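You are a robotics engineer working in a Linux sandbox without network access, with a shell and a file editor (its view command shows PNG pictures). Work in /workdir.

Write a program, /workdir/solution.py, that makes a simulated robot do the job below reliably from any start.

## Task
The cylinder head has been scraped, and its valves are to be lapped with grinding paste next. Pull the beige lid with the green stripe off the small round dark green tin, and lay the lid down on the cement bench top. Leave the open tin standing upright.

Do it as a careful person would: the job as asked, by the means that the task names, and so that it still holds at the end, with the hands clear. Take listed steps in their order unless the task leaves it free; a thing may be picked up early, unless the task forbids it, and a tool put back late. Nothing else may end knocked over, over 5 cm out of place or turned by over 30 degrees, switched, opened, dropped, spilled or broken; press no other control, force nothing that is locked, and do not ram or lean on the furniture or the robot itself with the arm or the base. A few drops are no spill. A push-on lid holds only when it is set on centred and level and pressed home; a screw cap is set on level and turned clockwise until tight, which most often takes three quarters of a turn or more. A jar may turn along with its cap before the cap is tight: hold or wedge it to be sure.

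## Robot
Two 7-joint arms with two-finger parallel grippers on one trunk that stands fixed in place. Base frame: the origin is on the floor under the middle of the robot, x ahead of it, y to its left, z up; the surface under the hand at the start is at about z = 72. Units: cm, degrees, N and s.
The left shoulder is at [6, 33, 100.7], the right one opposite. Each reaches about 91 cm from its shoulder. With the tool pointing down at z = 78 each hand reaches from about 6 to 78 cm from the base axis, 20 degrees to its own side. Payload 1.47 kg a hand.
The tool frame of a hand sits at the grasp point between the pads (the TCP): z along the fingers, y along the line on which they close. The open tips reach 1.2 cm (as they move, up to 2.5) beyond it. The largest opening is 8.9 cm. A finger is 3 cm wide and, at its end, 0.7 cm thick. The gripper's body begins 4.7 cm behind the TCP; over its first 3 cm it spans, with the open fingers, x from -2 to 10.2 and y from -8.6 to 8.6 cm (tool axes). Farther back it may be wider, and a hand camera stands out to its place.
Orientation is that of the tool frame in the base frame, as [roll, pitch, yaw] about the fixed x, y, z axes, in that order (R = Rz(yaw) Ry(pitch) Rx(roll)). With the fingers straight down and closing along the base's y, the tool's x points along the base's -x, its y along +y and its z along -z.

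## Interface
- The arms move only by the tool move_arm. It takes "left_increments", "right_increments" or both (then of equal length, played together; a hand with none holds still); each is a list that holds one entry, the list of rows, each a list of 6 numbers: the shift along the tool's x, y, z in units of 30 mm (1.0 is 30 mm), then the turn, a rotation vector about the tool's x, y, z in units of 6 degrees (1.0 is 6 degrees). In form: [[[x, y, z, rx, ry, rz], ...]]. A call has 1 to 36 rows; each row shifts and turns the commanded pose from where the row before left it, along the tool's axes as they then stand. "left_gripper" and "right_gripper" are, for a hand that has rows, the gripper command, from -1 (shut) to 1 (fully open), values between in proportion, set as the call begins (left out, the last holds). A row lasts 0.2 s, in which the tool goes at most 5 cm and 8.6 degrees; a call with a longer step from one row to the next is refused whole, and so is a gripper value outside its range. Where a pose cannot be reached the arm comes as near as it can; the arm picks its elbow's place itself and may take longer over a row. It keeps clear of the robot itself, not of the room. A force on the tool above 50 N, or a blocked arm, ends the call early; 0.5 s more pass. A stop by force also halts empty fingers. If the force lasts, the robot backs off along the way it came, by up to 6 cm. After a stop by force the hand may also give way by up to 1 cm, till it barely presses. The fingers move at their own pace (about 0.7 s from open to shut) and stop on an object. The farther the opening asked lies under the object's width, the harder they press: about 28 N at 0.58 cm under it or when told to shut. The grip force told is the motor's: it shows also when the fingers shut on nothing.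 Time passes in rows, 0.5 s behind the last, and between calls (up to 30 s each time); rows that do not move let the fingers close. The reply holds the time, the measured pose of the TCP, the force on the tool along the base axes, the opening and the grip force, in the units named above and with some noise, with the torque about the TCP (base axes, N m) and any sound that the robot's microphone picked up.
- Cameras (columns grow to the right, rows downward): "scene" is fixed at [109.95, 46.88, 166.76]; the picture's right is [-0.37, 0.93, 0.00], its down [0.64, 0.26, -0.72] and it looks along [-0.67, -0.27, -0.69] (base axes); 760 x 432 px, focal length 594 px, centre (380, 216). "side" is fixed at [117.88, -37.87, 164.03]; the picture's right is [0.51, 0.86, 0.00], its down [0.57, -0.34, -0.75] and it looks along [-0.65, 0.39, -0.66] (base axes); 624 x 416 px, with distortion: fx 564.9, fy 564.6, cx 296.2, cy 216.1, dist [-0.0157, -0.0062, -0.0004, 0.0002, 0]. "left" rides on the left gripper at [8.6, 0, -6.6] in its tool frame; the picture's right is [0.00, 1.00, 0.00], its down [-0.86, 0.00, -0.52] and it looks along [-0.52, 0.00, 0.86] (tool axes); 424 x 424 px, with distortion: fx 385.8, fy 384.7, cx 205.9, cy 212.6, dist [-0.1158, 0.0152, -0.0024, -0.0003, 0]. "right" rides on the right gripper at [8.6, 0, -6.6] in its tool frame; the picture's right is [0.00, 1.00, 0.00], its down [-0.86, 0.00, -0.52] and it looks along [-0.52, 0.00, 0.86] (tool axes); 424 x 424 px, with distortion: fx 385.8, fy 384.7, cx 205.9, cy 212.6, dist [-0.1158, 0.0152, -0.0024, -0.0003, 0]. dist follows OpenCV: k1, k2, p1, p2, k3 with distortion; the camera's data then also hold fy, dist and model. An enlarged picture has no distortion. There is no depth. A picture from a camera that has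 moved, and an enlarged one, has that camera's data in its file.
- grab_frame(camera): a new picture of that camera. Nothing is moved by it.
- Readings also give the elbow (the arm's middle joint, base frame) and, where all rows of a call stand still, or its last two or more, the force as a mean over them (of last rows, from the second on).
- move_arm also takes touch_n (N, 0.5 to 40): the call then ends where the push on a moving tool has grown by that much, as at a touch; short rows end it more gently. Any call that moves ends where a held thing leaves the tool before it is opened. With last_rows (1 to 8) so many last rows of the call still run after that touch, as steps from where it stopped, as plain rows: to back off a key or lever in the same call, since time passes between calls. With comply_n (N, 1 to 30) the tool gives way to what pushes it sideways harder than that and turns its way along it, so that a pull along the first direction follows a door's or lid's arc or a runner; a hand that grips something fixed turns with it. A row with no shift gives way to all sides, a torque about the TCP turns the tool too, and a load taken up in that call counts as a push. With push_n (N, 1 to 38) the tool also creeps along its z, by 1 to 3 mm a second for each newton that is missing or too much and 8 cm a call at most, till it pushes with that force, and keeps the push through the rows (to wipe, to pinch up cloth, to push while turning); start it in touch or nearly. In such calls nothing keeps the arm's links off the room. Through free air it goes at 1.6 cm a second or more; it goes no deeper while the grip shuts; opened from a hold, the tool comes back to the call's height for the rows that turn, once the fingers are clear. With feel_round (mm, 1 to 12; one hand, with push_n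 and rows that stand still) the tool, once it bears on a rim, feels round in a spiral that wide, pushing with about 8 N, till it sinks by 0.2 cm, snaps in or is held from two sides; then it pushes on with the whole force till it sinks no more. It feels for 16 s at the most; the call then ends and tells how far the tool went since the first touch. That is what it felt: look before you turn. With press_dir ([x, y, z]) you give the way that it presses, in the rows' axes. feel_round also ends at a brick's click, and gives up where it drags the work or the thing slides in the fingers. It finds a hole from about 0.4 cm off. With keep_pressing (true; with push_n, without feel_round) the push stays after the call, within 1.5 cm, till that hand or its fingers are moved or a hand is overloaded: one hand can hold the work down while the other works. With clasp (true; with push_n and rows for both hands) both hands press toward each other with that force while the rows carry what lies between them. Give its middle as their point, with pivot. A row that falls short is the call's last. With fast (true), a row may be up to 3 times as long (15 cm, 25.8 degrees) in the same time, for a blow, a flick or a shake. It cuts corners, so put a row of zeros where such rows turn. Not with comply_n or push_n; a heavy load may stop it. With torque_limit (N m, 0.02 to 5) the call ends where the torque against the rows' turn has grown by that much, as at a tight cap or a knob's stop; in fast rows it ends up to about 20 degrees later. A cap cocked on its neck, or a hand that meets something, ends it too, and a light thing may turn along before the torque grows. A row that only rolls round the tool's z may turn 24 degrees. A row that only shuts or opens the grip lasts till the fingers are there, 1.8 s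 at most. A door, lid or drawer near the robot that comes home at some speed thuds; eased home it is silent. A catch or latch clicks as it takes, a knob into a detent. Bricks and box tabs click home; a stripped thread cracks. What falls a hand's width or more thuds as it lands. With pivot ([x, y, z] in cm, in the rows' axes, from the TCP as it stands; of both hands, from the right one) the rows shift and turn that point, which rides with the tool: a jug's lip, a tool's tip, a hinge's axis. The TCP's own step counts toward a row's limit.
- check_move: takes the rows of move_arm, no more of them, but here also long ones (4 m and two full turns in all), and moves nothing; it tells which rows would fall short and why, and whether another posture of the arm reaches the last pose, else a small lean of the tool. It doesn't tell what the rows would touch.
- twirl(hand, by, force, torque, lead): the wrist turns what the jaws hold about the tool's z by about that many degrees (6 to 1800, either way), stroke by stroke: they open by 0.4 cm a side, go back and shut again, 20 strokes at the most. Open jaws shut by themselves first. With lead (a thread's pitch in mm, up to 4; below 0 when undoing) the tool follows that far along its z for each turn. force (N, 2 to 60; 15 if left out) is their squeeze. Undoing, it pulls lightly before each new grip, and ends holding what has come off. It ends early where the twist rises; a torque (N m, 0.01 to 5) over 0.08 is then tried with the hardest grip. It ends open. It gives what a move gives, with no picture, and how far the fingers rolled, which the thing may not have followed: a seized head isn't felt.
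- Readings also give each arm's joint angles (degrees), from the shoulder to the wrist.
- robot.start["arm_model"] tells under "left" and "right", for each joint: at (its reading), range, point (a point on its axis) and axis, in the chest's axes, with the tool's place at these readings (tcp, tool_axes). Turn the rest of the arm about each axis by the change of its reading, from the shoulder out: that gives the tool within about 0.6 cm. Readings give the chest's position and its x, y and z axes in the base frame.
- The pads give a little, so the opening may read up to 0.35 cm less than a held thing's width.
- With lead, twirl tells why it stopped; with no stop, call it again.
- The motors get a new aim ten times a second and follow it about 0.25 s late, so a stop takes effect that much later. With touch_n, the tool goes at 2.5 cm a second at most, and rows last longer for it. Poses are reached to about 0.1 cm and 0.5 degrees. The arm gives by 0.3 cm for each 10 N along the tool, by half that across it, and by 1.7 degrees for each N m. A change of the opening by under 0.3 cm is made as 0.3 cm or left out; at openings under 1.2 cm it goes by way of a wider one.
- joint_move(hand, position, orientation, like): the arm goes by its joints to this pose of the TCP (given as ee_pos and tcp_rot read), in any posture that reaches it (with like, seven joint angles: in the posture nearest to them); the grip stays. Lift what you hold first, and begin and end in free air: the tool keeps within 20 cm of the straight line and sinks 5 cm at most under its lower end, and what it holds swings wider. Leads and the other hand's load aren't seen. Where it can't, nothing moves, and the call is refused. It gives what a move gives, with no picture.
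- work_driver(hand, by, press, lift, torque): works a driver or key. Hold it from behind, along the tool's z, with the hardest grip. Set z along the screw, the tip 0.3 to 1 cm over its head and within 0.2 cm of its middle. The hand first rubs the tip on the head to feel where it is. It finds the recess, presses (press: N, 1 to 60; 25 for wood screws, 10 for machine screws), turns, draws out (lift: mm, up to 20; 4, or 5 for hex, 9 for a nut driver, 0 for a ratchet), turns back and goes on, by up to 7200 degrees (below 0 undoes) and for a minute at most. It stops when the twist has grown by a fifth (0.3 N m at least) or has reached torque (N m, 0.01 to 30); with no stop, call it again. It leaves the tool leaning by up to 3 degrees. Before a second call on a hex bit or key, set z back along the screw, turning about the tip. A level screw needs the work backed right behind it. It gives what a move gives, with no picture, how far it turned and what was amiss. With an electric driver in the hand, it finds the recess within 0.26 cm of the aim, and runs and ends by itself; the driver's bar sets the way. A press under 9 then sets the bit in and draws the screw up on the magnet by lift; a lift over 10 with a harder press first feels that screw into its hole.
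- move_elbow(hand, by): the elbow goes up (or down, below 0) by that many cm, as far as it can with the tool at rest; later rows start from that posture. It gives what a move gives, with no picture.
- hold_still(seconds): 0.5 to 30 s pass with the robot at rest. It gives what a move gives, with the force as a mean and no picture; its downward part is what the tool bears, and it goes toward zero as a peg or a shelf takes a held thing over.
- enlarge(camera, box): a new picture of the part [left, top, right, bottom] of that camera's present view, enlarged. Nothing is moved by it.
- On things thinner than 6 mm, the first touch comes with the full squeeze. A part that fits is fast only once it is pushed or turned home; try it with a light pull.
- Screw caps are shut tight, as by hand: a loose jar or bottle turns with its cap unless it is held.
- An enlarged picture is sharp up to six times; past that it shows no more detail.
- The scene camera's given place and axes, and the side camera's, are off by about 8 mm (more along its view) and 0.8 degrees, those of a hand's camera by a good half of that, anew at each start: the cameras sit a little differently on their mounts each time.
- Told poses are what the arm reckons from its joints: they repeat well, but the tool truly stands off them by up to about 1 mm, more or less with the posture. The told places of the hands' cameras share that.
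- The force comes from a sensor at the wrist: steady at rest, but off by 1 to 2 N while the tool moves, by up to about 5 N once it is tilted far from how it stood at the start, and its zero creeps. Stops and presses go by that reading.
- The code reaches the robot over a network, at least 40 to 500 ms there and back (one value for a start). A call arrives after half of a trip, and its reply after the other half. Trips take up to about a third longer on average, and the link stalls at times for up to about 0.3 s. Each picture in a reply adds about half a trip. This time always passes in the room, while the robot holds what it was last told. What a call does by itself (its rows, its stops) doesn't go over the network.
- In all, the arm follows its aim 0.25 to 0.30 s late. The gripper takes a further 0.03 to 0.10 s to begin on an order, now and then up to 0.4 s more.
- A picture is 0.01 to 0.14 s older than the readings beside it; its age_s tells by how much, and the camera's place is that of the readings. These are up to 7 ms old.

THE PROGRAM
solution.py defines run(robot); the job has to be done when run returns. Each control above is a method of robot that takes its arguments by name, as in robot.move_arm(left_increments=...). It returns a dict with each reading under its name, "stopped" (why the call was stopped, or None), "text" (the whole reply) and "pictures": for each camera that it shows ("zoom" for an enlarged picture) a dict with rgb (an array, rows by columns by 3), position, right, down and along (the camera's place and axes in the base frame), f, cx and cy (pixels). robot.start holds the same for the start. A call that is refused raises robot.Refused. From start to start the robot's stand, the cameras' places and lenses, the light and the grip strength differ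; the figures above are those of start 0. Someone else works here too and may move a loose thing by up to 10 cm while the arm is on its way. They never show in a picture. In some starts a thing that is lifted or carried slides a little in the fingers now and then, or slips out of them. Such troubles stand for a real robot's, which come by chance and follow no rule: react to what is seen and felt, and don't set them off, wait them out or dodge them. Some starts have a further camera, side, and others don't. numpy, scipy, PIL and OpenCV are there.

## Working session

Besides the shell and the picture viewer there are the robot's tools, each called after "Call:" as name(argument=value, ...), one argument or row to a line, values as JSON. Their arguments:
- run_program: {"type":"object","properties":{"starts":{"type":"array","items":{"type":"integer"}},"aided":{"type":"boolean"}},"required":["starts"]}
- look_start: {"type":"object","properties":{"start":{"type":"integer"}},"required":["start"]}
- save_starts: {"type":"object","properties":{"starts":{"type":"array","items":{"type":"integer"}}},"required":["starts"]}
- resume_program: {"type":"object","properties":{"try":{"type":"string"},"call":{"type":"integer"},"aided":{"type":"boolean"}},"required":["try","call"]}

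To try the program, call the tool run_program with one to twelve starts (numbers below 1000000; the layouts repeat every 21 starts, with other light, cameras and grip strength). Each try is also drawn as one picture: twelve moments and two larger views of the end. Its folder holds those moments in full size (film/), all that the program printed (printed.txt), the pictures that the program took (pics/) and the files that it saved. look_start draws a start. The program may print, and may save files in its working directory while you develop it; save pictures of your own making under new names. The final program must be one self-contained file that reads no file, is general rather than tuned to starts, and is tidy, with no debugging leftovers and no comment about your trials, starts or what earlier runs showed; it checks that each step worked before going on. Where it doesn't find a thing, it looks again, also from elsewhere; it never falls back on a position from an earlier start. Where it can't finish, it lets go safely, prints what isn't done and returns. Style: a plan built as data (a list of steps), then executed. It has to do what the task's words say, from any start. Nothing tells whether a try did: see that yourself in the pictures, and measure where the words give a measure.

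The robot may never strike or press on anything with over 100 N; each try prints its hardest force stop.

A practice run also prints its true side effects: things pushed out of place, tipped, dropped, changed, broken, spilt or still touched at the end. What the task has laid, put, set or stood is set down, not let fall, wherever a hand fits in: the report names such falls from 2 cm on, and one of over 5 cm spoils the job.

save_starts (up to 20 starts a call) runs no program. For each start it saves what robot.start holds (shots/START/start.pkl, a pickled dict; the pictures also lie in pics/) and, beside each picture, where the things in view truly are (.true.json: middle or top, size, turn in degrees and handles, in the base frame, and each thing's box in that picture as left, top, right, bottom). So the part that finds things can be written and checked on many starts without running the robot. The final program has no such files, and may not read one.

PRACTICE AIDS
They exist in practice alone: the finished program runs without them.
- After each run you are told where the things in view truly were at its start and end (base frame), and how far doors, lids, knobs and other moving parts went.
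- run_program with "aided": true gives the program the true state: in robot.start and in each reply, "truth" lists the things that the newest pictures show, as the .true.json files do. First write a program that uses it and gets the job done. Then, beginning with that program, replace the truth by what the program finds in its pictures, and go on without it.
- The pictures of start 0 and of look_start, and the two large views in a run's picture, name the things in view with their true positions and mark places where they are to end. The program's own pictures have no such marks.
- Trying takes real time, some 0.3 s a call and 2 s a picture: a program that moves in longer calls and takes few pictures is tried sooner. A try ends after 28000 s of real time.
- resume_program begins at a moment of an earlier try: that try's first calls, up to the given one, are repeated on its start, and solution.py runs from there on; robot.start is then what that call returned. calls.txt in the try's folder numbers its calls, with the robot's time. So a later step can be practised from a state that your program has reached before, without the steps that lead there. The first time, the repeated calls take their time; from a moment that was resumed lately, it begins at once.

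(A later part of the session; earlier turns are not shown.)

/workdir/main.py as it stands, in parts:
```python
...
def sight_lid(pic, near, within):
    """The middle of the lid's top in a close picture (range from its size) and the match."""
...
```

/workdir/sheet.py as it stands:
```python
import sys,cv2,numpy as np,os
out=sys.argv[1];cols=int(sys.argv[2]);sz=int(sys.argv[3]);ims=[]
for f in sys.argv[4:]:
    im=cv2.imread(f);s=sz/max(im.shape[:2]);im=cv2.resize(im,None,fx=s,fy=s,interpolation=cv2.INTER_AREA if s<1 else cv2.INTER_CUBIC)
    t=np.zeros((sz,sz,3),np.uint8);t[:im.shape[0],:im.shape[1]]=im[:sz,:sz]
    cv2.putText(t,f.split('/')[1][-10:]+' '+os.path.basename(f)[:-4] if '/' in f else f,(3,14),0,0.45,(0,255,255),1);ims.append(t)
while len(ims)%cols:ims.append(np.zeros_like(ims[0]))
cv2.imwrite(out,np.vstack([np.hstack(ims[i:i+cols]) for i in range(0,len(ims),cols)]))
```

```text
truly, at the end (base frame, cm): grinding paste tin middle [56.1, 1.0, 74.9], turned -91.0 degrees; cement bench top top [58.0, 1.0, 72.0], turned -90.0 degrees; paste tin lid middle [56.2, 1.0, 82.5], turned -91.0 degrees; small exhaust valve middle [46.9, -19.0, 72.7], turned -90.0 degrees; large intake valve middle [46.9, 21.0, 72.8], turned -90.0 degrees; T-handle scraper middle [93.2, 4.9, 91.4], turned 177.0 degrees; lapping stick middle [72.0, -29.1, 72.9], turned -90.0 degrees; cream-handled pick middle [93.5, 2.3, 91.3], turned -6.0 degrees; cylinder head middle [67.5, 37.5, 77.0], turned -90.0 degrees; narrow oily rag middle [91.7, -15.4, 90.1], its own corners [[84.1, -16.5, 88.7], [91.2, -23.1, 89.6], [98.7, -14.7, 92.1], [91.3, -8.1, 91.6]], 76% lying open; small rag middle [89.8, -25.3, 89.8], its own corners [[83.7, -22.3, 89.1], [85.9, -29.7, 87.7], [95.9, -28.4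, 90.9], [94.0, -20.5, 90.1]], 79% lying open; low wooden stool middle [98.2, 14.3, 81.5], turned -90.0 degrees
]  
    #31 t45.9 l [56.07, 0.61, 79.78] [-180.0, 0.3, 75.9] F [-1.2, 0.3, 4.5] w 5.48 27.8 [170, -52, -124, 93, -48, 61, 136]  
== pull the lid
    #32 t47.0 l [56.05, 0.67, 79.86] [-180.0, 0.2, 75.9] F [0.6, -1.3, -2.9] w 5.48 27.4 [170, -52, -124, 93, -48, 61, 136]  
    #33 t48.1 l [56.09, 0.73, 80.14] [179.9, 0.2, 75.9] F [1.5, -1.0, -7.8] w 5.48 27.7 [170, -52, -124, 93, -48, 61, 136]  
      TRUE grinding paste tin [56.2, 1.1, 75.2] tilt 0 yaw -91.0
      TRUE paste tin lid [56.2, 1.1, 78.2] tilt 0 yaw -91.0
    #34 t49.2 l [56.12, 0.63, 80.88] [-179.9, 0.3, 75.9] F [0.0, 0.0, -0.5] w 5.48 27.8 [170, -51, -123, 93, -47, 62, 136]  ['heard: pop']
      TRUE grinding paste tin [56.1, 0.9, 74.9] tilt 0 yaw -91.0
      TRUE paste tin lid [56.2, 1.0, 79.0] tilt 0 yaw -91.0
    #35 t50.2 l [56.08, 0.64, 81.26] [-179.9, 0.3, 75.9] F [0.0, -0.3, -0.4] w 5.48 27.6 [170, -51, -123, 93, -47, 63, 136]  
      TRUE paste tin lid [56.1, 1.0, 79.4] tilt 0 yaw -91.0
    #36 t51.3 l [56.06, 0.62, 81.63] [-179.9, 0.3, 75.9] F [-0.1, 0.2, -0.4] w 5.48 28.2 [170, -51, -123, 93, -47, 63, 136]  
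      TRUE paste tin lid [56.1, 1.0, 79.8] tilt 0 yaw -91.0
    #37 t52.4 l [56.06, 0.62, 82.03] [-179.9, 0.3, 75.9] F [0.2, 0.2, -0.2] w 5.48 27.6 [170, -50, -122, 93, -46, 63, 136]  
      TRUE paste tin lid [56.1, 1.0, 80.1] tilt 0 yaw -91.0
    #38 t53.5 l [56.04, 0.66, 82.39] [-179.9, 0.3, 75.9] F [0.3, -0.2, -0.7] w 5.48 27.8 [170, -50, -122, 93, -46, 64, 135]  
      TRUE paste tin lid [56.1, 1.0, 80.5] tilt 0 yaw -91.0
    #39 t54.6 l [56.05, 0.67, 82.82] [-179.9, 0.2, 75.8] F [-0.5, 0.2, -0.7] w 5.48 28.4 [169, -50, -122, 93, -46, 64, 135]  
      TRUE paste tin lid [56.1, 1.1, 80.9] tilt 0 yaw -91.0
    #40 t55.6 l [56.07, 0.7, 83.25] [-179.9, 0.3, 75.9] F [-0.1, 0.3, 0.0] w 5.48 27.6 [169, -50, -122, 92, -46, 65, 135]  
      TRUE paste tin lid [56.1, 1.1, 81.3] tilt 0 yaw -91.0
    #41 t56.7 l [56.06, 0.69, 83.6] [-179.9, 0.3, 75.9] F [-0.1, 0.1, -0.4] w 5.48 27.5 [169, -49, -121, 92, -45, 65, 135]  
      TRUE paste tin lid [56.1, 1.1, 81.7] tilt 0 yaw -91.0
    #42 t57.8 l [56.04, 0.69, 84.05] [-179.9, 0.2, 75.9] F [0.0, -0.3, -0.5] w 5.48 28.4 [169, -49, -121, 92, -45, 65, 135]  
      TRUE paste tin lid [56.1, 1.1, 82.2] tilt 0 yaw -91.0
    #43 t58.9 l [56.09, 0.65, 84.43] [-179.9, 0.3, 75.8] F [0.1, 0.0, -0.1] w 5.48 27.4 [169, -49, -121, 92, -45, 66, 135]  
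      TRUE paste tin lid [56.2, 1.0, 82.6] tilt 0 yaw -91.0
FAILED pull the lid the lid does not come off

start 9: the program ran to its end; ended at 77 s after 46 calls; force stops 0; side effects: none; picture: runs/007_start9/film.png
truly, at the start (base frame, cm): grinding paste tin middle [61.0, 1.0, 74.9], turned -90.0 degrees; cement bench top top [63.0, 1.0, 72.0], turned -90.0 degrees; small exhaust valve middle [51.9, -19.0, 72.7], turned -90.0 degrees; large intake valve middle [51.9, 21.0, 72.8], turned -90.0 degrees; paste tin lid middle [61.0, 1.0, 77.9], turned -90.0 degrees; cylinder head middle [72.5, 37.5, 77.0], turned -90.0 degrees
truly, at the end (base frame, cm): grinding paste tin middle [60.9, 1.0, 74.9], turned -90.0 degrees; cement bench top top [63.0, 1.0, 72.0], turned -90.0 degrees; paste tin lid middle [63.6, 9.6, 72.4], turned -90.0 degrees; large intake valve middle [51.9, 21.0, 72.8], turned -90.0 degrees; small exhaust valve middle [51.9, -19.0, 72.7], turned -90.0 degrees; split pin middle [87.7, 10.5, 72.1], turned -152.0 degrees; cylinder head middle [72.5, 37.5, 77.0], turned -90.0 degrees; T-handle scraper middle [98.2, 4.9, 91.4], turned 177.0 degrees; lapping stick middle [77.0, -29.1, 72.9], turned -90.0 degrees; cream-handled pick middle [98.5, 2.3, 91.3], turned -6.0 degrees; narrow oily rag middle [96.7, -15.4, 90.1], its own corners [[89.1, -16.5, 88.7], [96.2, -23.1, 89.6], [103.7, -14.7, 92.1], [96.3, -8.1, 91.6]], 76% lying open; low wooden stool middle [103.2, 14.3, 81.5], turned -90.0 degrees; small rag middle [94.8, -25.4, 89.8], its own corners [[88.7, -22.3, 89.1], [90.9, -29.7, 87.7], [100.9, -28.4, 90.9], [99.0, -20.5, 90.1]], 79% lying open
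] w 4.96 27.2 [40, 53, -27, 107, 123, 75, -147]  
   see right [60.89  0.81 78.81] 0.71
   see left [61.04  1.12 78.72] 0.77
top [61.00124076  0.77528466 78.4283871 ]
== grip the lid
    #29 t50.0 l [60.96, 0.83, 82.64] [-179.8, 0.0, 74.6] F [-0.3, -0.1, 0.2] w 6.84 0.1 [70, 61, -64, 78, 55, 74, 78]  
    #30 t52.3 l [60.98, 0.66, 79.58] [-179.8, 0.0, 74.5] F [0.0, -0.2, -0.1] w 6.84 0.1 [69, 64, -62, 79, 56, 71, 77]  
    #31 t54.2 l [60.93, 0.68, 79.59] [-179.8, 0.2, 74.1] F [-3.5, 1.2, 2.2] w 5.43 27.8 [69, 63, -62, 79, 57, 71, 77]  
== pull the lid
    #32 t55.5 l [60.93, 0.72, 79.79] [-179.9, 0.1, 74.2] F [-1.2, 1.7, -4.7] w 5.43 27.7 [69, 63, -62, 79, 56, 71, 77]  
      TRUE grinding paste tin [61.0, 1.0, 75.1] tilt 1 yaw -90.0
      TRUE paste tin lid [61.0, 1.0, 78.1] tilt 1 yaw -90.0
    #33 t56.9 l [60.99, 0.74, 80.07] [-179.8, 0.0, 74.2] F [-0.8, 2.2, -8.8] w 5.43 27.3 [69, 63, -62, 79, 56, 71, 77]  
      TRUE grinding paste tin [61.1, 1.0, 75.4] tilt 1 yaw -90.0
      TRUE paste tin lid [61.0, 1.0, 78.4] tilt 1 yaw -90.0
    #34 t59.0 l [60.99, 0.71, 80.71] [-179.9, 0.1, 74.2] F [-0.2, -0.2, -0.1] w 5.43 27.3 [69, 62, -62, 79, 56, 72, 77]  ['heard: pop']
      TRUE grinding paste tin [60.9, 1.0, 74.9] tilt 0 yaw -90.0
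      TRUE paste tin lid [61.0, 1.0, 79.0] tilt 1 yaw -90.0
== lay the lid down
    #35 t62.4 l [63.5, 9.42, 75.69] [179.8, -0.2, 74.3] F [0.0, -0.4, 0.0] w 5.43 28.1 [64, 65, -61, 85, 60, 66, 66]  
      TRUE paste tin lid [63.6, 9.6, 74.0] tilt 1 yaw -90.0
    #36 t65.0 l [63.54, 9.43, 74.23] [179.9, -0.2, 74.3] F [-0.1, 0.1, 0.7] w 5.43 27.8 [63, 66, -60, 85, 61, 65, 66] stopped in row 9 (left hand): the force on the tool changed by as much as was asked; the commanded pose now li 
      TRUE paste tin lid [63.6, 9.7, 72.6] tilt 1 yaw -90.0
    #37 t66.4 l [63.53, 9.42, 74.23] [179.9, -0.2, 74.3] F [-0.1, -0.2, -0.1] w 6.55 0.2 [63, 66, -60, 85, 61, 65, 66]  
      TRUE paste tin lid [63.6, 9.6, 72.4] tilt 0 yaw -90.0
    #38 t68.5 l [63.42, 9.43, 84.24] [179.9, 0.2, 74.3] F [0.1, -0.3, -0.1] w 6.55 0.1 [65, 58, -66, 84, 54, 73, 68]  
== let go of the tin
    #40 t70.7 r [60.79, 0.01, 74.82] [-179.5, -71.6, 73.4] F [1.3, -0.1, -2.4] w 8.83 0.1 [40, 52, -27, 107, 124, 75, -147]  
    #41 t72.8 r [58.77, -7.37, 77.23] [179.6, -72.0, 74.6] F [1.2, -0.2, -2.8] w 8.83 0.0 [36, 46, -31, 116, 116, 81, -150]  
    #42 t74.5 r [58.71, -7.36, 87.23] [179.8, -72.0, 74.4] F [1.2, -0.1, -2.4] w 8.83 0.0 [41, 31, -36, 121, 108, 76, -142]

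start 10: the program ran to its end; ended at 76 s after 46 calls; force stops 0; side effects: none; picture: runs/007_start10/film.png
truly, at the start (base frame, cm): grinding paste tin middle [56.0, 1.0, 74.9], turned -90.0 degrees; cement bench top top [58.0, 1.0, 72.0], turned -90.0 degrees; large intake valve middle [46.9, 21.0, 72.8], turned -90.0 degrees; small exhaust valve middle [46.9, -19.0, 72.7], turned -90.0 degrees; paste tin lid middle [56.0, 1.0, 77.9], turned -90.0 degrees; cylinder head middle [67.5, 37.5, 77.0], turned -90.0 degrees; lapping stick middle [72.0, -29.1, 72.9], turned -90.0 degrees; small rag middle [89.8, -25.4, 89.8], its own corners [[83.7, -22.3, 89.1], [85.9, -29.7, 87.7], [95.9, -28.4, 90.9], [94.0, -20.5, 90.1]], 79% lying open; narrow oily rag middle [91.7, -15.4, 90.1], its own corners [[84.1, -16.5, 88.7], [91.2, -23.1, 89.6], [98.7, -14.7, 92.1], [91.3, -8.1, 91.6]], 76% lying open; T-handle scraper middle [93.2, 4.9, 91.4], turned 177.0 degrees; split pin middle [82.7, 10.5, 72.1], turned -152.0 degrees
truly, at the end (base frame, cm): grinding paste tin middle [56.0, 1.0, 74.9], turned -90.0 degrees; cement bench top top [58.0, 1.0, 72.0], turned -90.0 degrees; paste tin lid middle [58.1, 9.7, 72.4], turned -90.0 degrees; large intake valve middle [46.9, 21.0, 72.8], turned -90.0 degrees; small exhaust valve middle [46.9, -19.0, 72.7], turned -90.0 degrees; cylinder head middle [67.5, 37.5, 77.0], turned -90.0 degrees; T-handle scraper middle [93.2, 4.9, 91.4], turned 177.0 degrees; lapping stick middle [72.0, -29.1, 72.9], turned -90.0 degrees; cream-handled pick middle [93.5, 2.3, 91.3], turned -6.0 degrees; narrow oily rag middle [91.7, -15.4, 90.1], its own corners [[84.1, -16.5, 88.7], [91.2, -23.1, 89.6], [98.7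, -14.7, 92.1], [91.3, -8.1, 91.6]], 76% lying open; small rag middle [89.8, -25.4, 89.8], its own corners [[83.7, -22.3, 89.1], [85.9, -29.7, 87.7], [95.9, -28.4, 90.9], [94.0, -20.5, 90.1]], 79% lying open; low wooden stool middle [98.2, 14.3, 81.5], turned -90.0 degrees
9, 47, -23, 115, 121, 75, -153]  
   see right [55.97  0.88 78.6 ] 0.74
    #26 t46.9 r [55.84, 0.23, 74.76] [179.8, -71.9, 77.0] F [-0.2, 2.8, 0.3] w 4.92 28.1 [39, 47, -23, 115, 121, 75, -153]  
   see right [55.96  0.93 78.58] 0.72
   see left [56.02  1.22 78.47] 0.77
top [55.9998978   0.91897213 78.32854839]
== grip the lid
    #29 t50.6 l [55.96, 0.87, 82.52] [-179.9, -0.3, 77.0] F [0.2, -0.2, -0.1] w 6.8 0.1 [170, -49, -124, 93, -44, 63, 136]  
    #30 t52.9 l [55.96, 0.95, 79.49] [-179.7, 0.4, 77.0] F [0.1, 0.0, 0.1] w 6.8 0.1 [171, -51, -126, 94, -47, 60, 137]  
    #31 t55.0 l [56.0, 1.0, 79.54] [-179.7, 0.3, 77.0] F [-0.3, 0.2, 0.1] w 5.48 27.3 [171, -51, -126, 94, -46, 60, 136]  
== pull the lid
    #32 t56.4 l [56.02, 1.03, 79.71] [-179.7, 0.2, 77.0] F [0.7, 0.5, -4.6] w 5.48 28.1 [171, -51, -126, 94, -46, 60, 136]  
    #33 t57.7 l [56.06, 1.08, 79.99] [-179.8, 0.0, 76.9] F [2.5, 0.7, -9.9] w 5.48 27.8 [171, -51, -125, 94, -46, 61, 136]  
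      TRUE grinding paste tin [56.0, 1.1, 75.3] tilt 0 yaw -90.0
      TRUE paste tin lid [56.0, 1.1, 78.3] tilt 0 yaw -90.0
    #34 t59.0 l [56.0, 0.97, 80.77] [-179.8, 0.2, 76.6] F [0.4, -0.1, -0.1] w 5.48 27.9 [170, -50, -125, 94, -46, 62, 136]  ['heard: pop']
      TRUE grinding paste tin [56.0, 1.0, 74.9] tilt 0 yaw -90.0
      TRUE paste tin lid [56.0, 1.0, 79.1] tilt 0 yaw -90.0
== lay the lid down
    #35 t61.6 l [58.0, 9.71, 75.33] [180.0, -0.1, 77.1] F [0.0, -0.2, 0.0] w 5.48 27.9 [161, -51, -129, 101, -50, 53, 131]  
      TRUE paste tin lid [58.0, 9.7, 73.7] tilt 1 yaw -90.0
    #36 t64.0 l [58.04, 9.64, 74.15] [180.0, 0.0, 77.1] F [0.0, -0.3, 0.6] w 5.48 27.1 [162, -53, -130, 100, -51, 52, 132] stopped in row 8 (left hand): the force on the tool changed by as much as was asked; the commanded pose now li 
      TRUE paste tin lid [58.1, 9.6, 72.5] tilt 1 yaw -90.0
    #37 t65.3 l [58.05, 9.66, 74.15] [180.0, -0.1, 77.1] F [0.1, -0.1, 0.2] w 6.57 0.1 [162, -53, -130, 100, -51, 52, 132]  
    #38 t67.5 l [58.0, 9.7, 84.22] [180.0, -0.1, 77.1] F [0.0, -0.1, 0.2] w 6.57 0.1 [157, -44, -121, 100, -43, 62, 128]  
== let go of the tin
    #40 t69.6 r [55.82, 0.19, 74.76] [-179.9, -71.9, 76.8] F [-0.3, 2.9, 0.4] w 8.88 0.1 [39, 47, -23, 115, 121, 75, -153]  
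    #41 t71.7 r [54.04, -7.26, 77.26] [180.0, -71.9, 76.8] F [-0.1, 3.0, 0.2] w 8.88 0.1 [34, 41, -28, 124, 112, 80, -155]  
    #42 t73.4 r [54.05, -7.18, 87.23] [-179.8, -71.8, 76.6] F [-0.4, 2.8, 0.0] w 8.88 0.1 [39, 24, -33, 129, 105, 74, -145]

start 11: the program ran to its end; ended at 69 s after 54 calls; force stops 0; side effects: none; picture: runs/007_start11/film.png
truly, at the start (base frame, cm): grinding paste tin middle [61.0, 1.0, 74.9], turned -90.0 degrees; cement bench top top [63.0, 1.0, 72.0], turned -90.0 degrees; small exhaust valve middle [51.9, -19.0, 72.7], turned -90.0 degrees; large intake valve middle [51.9, 21.0, 72.8], turned -90.0 degrees; paste tin lid middle [61.0, 1.0, 77.9], turned -90.0 degrees; cylinder head middle [72.5, 37.5, 77.0], turned -90.0 degrees
truly, at the end (base frame, cm): grinding paste tin middle [61.1, 0.9, 74.9], turned -91.0 degrees; cement bench top top [63.0, 1.0, 72.0], turned -90.0 degrees; paste tin lid middle [63.6, 9.6, 72.4], turned -90.0 degrees; large intake valve middle [51.9, 21.0, 72.8], turned -90.0 degrees; small exhaust valve middle [51.9, -19.0, 72.7], turned -90.0 degrees; split pin middle [87.7, 10.5, 72.1], turned -152.0 degrees; T-handle scraper middle [98.2, 4.9, 91.4], turned 177.0 degrees; cylinder head middle [72.5, 37.5, 77.0], turned -90.0 degrees; lapping stick middle [77.0, -29.1, 72.9], turned -90.0 degrees; cream-handled pick middle [98.5, 2.3, 91.3], turned -6.0 degrees; narrow oily rag middle [96.7, -15.4, 90.1], its own corners [[89.1, -16.5, 88.7], [96.2, -23.1, 89.6], [103.7, -14.7, 92.1], [96.3, -8.1, 91.6]], 76% lying open; low wooden stool middle [103.2, 14.3, 81.5], turned -90.0 degrees; small rag middle [94.8, -25.4, 89.8], its own corners [[88.7, -22.3, 89.1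], [90.9, -29.7, 87.7], [100.9, -28.4, 90.9], [99.0, -20.5, 90.1]], 79% lying open
  TRUE grinding paste tin [61.1, 0.9, 74.9] tilt 0 yaw -91.0
      TRUE paste tin lid [61.0, 1.0, 79.4] tilt 0 yaw -90.0
    #36 t49.8 l [60.95, 0.72, 81.59] [179.8, -0.3, 73.4] F [0.0, 0.2, -0.3] w 5.44 26.5 [53, 46, -31, 82, 25, 59, 90]  
      TRUE paste tin lid [61.0, 1.0, 79.8] tilt 0 yaw -90.0
    #37 t50.8 l [60.94, 0.69, 81.98] [179.8, -0.3, 73.4] F [-0.3, -0.2, 0.0] w 5.44 27.7 [53, 46, -31, 82, 25, 59, 90]  
      TRUE paste tin lid [61.0, 1.0, 80.2] tilt 0 yaw -90.0
    #38 t51.8 l [60.9, 0.68, 82.4] [179.8, -0.3, 73.4] F [-0.1, 0.1, -0.5] w 5.44 28.0 [53, 45, -31, 82, 25, 60, 90]  
      TRUE paste tin lid [61.0, 1.0, 80.6] tilt 0 yaw -90.0
    #39 t52.9 l [60.88, 0.7, 82.75] [179.8, -0.3, 73.4] F [-0.1, 0.2, 0.0] w 5.44 27.7 [53, 45, -31, 81, 25, 60, 90]  
      TRUE paste tin lid [61.0, 1.0, 81.0] tilt 0 yaw -90.0
    #40 t53.9 l [60.99, 0.74, 83.11] [179.8, -0.3, 73.4] F [-0.1, 0.1, -0.3] w 5.44 28.3 [53, 45, -31, 81, 24, 61, 90]  
      TRUE paste tin lid [61.1, 1.0, 81.4] tilt 0 yaw -90.0
    #41 t54.9 l [61.01, 0.72, 83.61] [179.8, -0.3, 73.4] F [-0.1, 0.0, -0.2] w 5.44 27.8 [53, 45, -31, 81, 24, 61, 90]  
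      TRUE paste tin lid [61.1, 1.0, 81.8] tilt 0 yaw -90.0
    #42 t55.9 l [60.97, 0.74, 84.02] [179.8, -0.3, 73.4] F [-0.2, 0.1, 0.2] w 5.44 27.9 [53, 44, -32, 81, 24, 62, 91]  
      TRUE paste tin lid [61.1, 1.0, 82.2] tilt 0 yaw -90.0
== lay the lid down
    #43 t58.3 l [63.54, 9.35, 75.48] [179.9, 0.2, 73.3] F [0.0, 0.0, -0.1] w 5.44 27.7 [45, 49, -30, 87, 29, 51, 79]  
      TRUE paste tin lid [63.6, 9.6, 73.7] tilt 0 yaw -91.0
    #44 t60.4 l [63.53, 9.39, 74.23] [180.0, 0.2, 73.3] F [0.0, 0.3, 0.3] w 5.44 28.9 [45, 51, -29, 87, 30, 50, 79] stopped in row 7 (left hand): the force on the tool changed by as much as was asked; the commanded pose now li 
      TRUE paste tin lid [63.6, 9.6, 72.5] tilt 0 yaw -90.0
    #45 t61.4 l [63.53, 9.39, 74.23] [180.0, 0.2, 73.3] F [0.1, 0.5, -0.1] w 6.66 0.0 [45, 51, -29, 87, 30, 50, 79]  
    #46 t63.2 l [63.53, 9.3, 84.25] [180.0, 0.2, 73.3] F [0.0, 0.2, 0.0] w 6.66 0.2 [47, 41, -33, 86, 24, 60, 82]  
== let go of the tin
    #48 t64.6 r [60.79, 0.07, 74.82] [179.5, -71.5, 73.8] F [0.2, -1.3, 0.8] w 8.83 0.1 [41, 52, -28, 107, 124, 74, -147]  
    #49 t66.4 r [58.61, -7.27, 77.31] [-179.5, -72.0, 72.7] F [0.0, -1.3, 0.9] w 8.83 0.1 [37, 46, -31, 117, 117, 81, -150]  
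    #50 t67.9 r [58.58, -7.12, 87.31] [-179.4, -72.0, 72.6] F [0.4, -1.6, 0.4] w 8.83 0.2 [42, 30, -37, 122, 110, 75, -141]
```

```bash
cd /workdir; grep -h TRUE runs/007_start*/printed.txt | grep -v 'tin' | head; grep -h height runs/007_start*/printed.txt | cut -c1-14 | tr '\n' ' '
cat > util.py <<'E'
import json,cv2,numpy as np,glob
def load(f):
    f=f.replace('.png','')
    p={k:(np.array(v) if isinstance(v,list) else v) for k,v in json.load(open(f+'.json')).items()};p['rgb']=cv2.imread(f+'.png')[:,:,::-1].copy();return p
E
cat > t3.py <<'E'
from util import *
from main import *
import main
A=[];B=[];k=0;sc=[]
for i in range(12):
    d=f'runs/007_start{i}/pics/'
    c=np.array([t for t in json.load(open(f'shots/{i}/pics/000_scene.true.json'))['things'] if t['name']=='paste tin lid'][0]['centre']);c[2]=78.33
    fs=sorted(glob.glob(d+'*_right.png'))[2:10]
    rows=[]
    for f in fs:
        pic=load(f);p,m=sight_lid(pic,c,3);sc.append(round(m,2))
        M=np.array([pic['right'],pic['down'],pic['along']])
        rows.append((M@(p-pic['position']),M@(c-pic['position'])))
    a=np.array([r[0] for r in rows]);b=np.array([r[1] for r in rows])
    a0=a-a.mean(0);b0=b-b.mean(0)
    U,S,Vt=np.linalg.svd(a0.T@b0)
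    print(i,'scale',round(np.sqrt((b0**2).sum()/(a0**2).sum()),4),'err',(a-b)[[0,1,3,5,6,7]].round(2).tolist())
print(sorted(sc)[:10])
E
python t3.py; python sheet.py s.png 6 270 $(for i in 0 1 2 3 5 9; do ls runs/007_start$i/pics/*_left.png | tail -n +3 | head -5;  ls runs/007_start$i/pics/*_right.png | tail -1; done)
```

```text
height 78.3979 height 78.4279 height 78.3285 height 78.4180 height 78.4182 height 78.4985 height 78.4077 height 78.5077 height 78.3982 height 78.4277 height 78.4683 height 78.4283 0 scale 0.9757 err [[0.34, -0.52, -0.08], [0.19, -0.49, -0.76], [0.24, -0.55, -0.45], [0.21, -0.58, -0.51], [0.18, -0.53, -0.63], [0.18, -0.48, -0.68]]
1 scale 0.974 err [[0.66, 0.01, 0.58], [0.67, -0.04, 0.21], [0.68, -0.07, 0.35], [0.71, -0.01, 0.14], [0.74, 0.05, 0.09], [0.75, 0.1, 0.01]]
2 scale 0.9707 err [[0.82, 0.58, 0.24], [0.64, 0.45, -0.06], [0.64, 0.47, -0.07], [0.69, 0.43, -0.14], [0.63, 0.47, -0.27], [0.63, 0.5, -0.4]]
3 scale 0.9671 err [[0.04, 0.07, 1.6], [0.06, -0.07, 1.39], [0.05, -0.05, 1.31], [0.06, -0.07, 1.08], [0.08, -0.04, 1.01], [0.06, -0.03, 0.96]]
4 scale 0.9657 err [[-0.31, 0.6, 0.32], [-0.3, 0.4, 0.2], [-0.28, 0.37, 0.3], [-0.28, 0.42, -0.1], [-0.27, 0.44, -0.2], [-0.24, 0.49, -0.3]]
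5 scale 0.9753 err [[0.47, -0.02, 1.16], [0.47, -0.08, 0.92], [0.46, -0.06, 0.84], [0.47, -0.04, 0.77], [0.45, -0.01, 0.68], [0.45, 0.04, 0.63]]
6 scale 0.9739 err [[0.37, 0.15, 0.13], [0.36, 0.06, -0.13], [0.35, 0.09, -0.22], [0.44, 0.08, -0.34], [0.44, 0.1, -0.39], [0.44, 0.16, -0.44]]
7 scale 0.9686 err [[-0.29, 0.23, 0.0], [-0.25, 0.09, -0.23], [-0.22, 0.04, -0.04], [-0.29, 0.11, -0.41], [-0.26, 0.17, -0.52], [-0.27, 0.19, -0.61]]
8 scale 0.9707 err [[-0.2, -0.06, 0.18], [-0.22, -0.14, -0.09], [-0.22, -0.15, -0.04], [-0.24, -0.06, -0.27], [-0.23, 0.0, -0.36], [-0.2, 0.06, -0.42]]
9 scale 0.9678 err [[0.19, -0.17, 1.05], [0.11, -0.23, 0.81], [0.18, -0.32, 1.25], [0.08, -0.2, 0.69], [0.06, -0.16, 0.56], [0.05, -0.13, 0.51]]
10 scale 0.9702 err [[0.24, 0.16, 0.08], [0.22, 0.01, -0.17], [0.22, 0.02, -0.17], [0.25, 0.02, -0.38], [0.2, 0.07, -0.51], [0.21, 0.1, -0.52]]
11 scale 0.9742 err [[0.23, -0.03, 0.68], [0.25, -0.07, 0.37], [0.26, -0.07, 0.44], [0.28, -0.05, 0.27], [0.28, 0.01, 0.18], [0.29, 0.08, 0.14]]
[0.5, 0.52, 0.54, 0.54, 0.55, 0.55, 0.55, 0.57, 0.58, 0.58]
```

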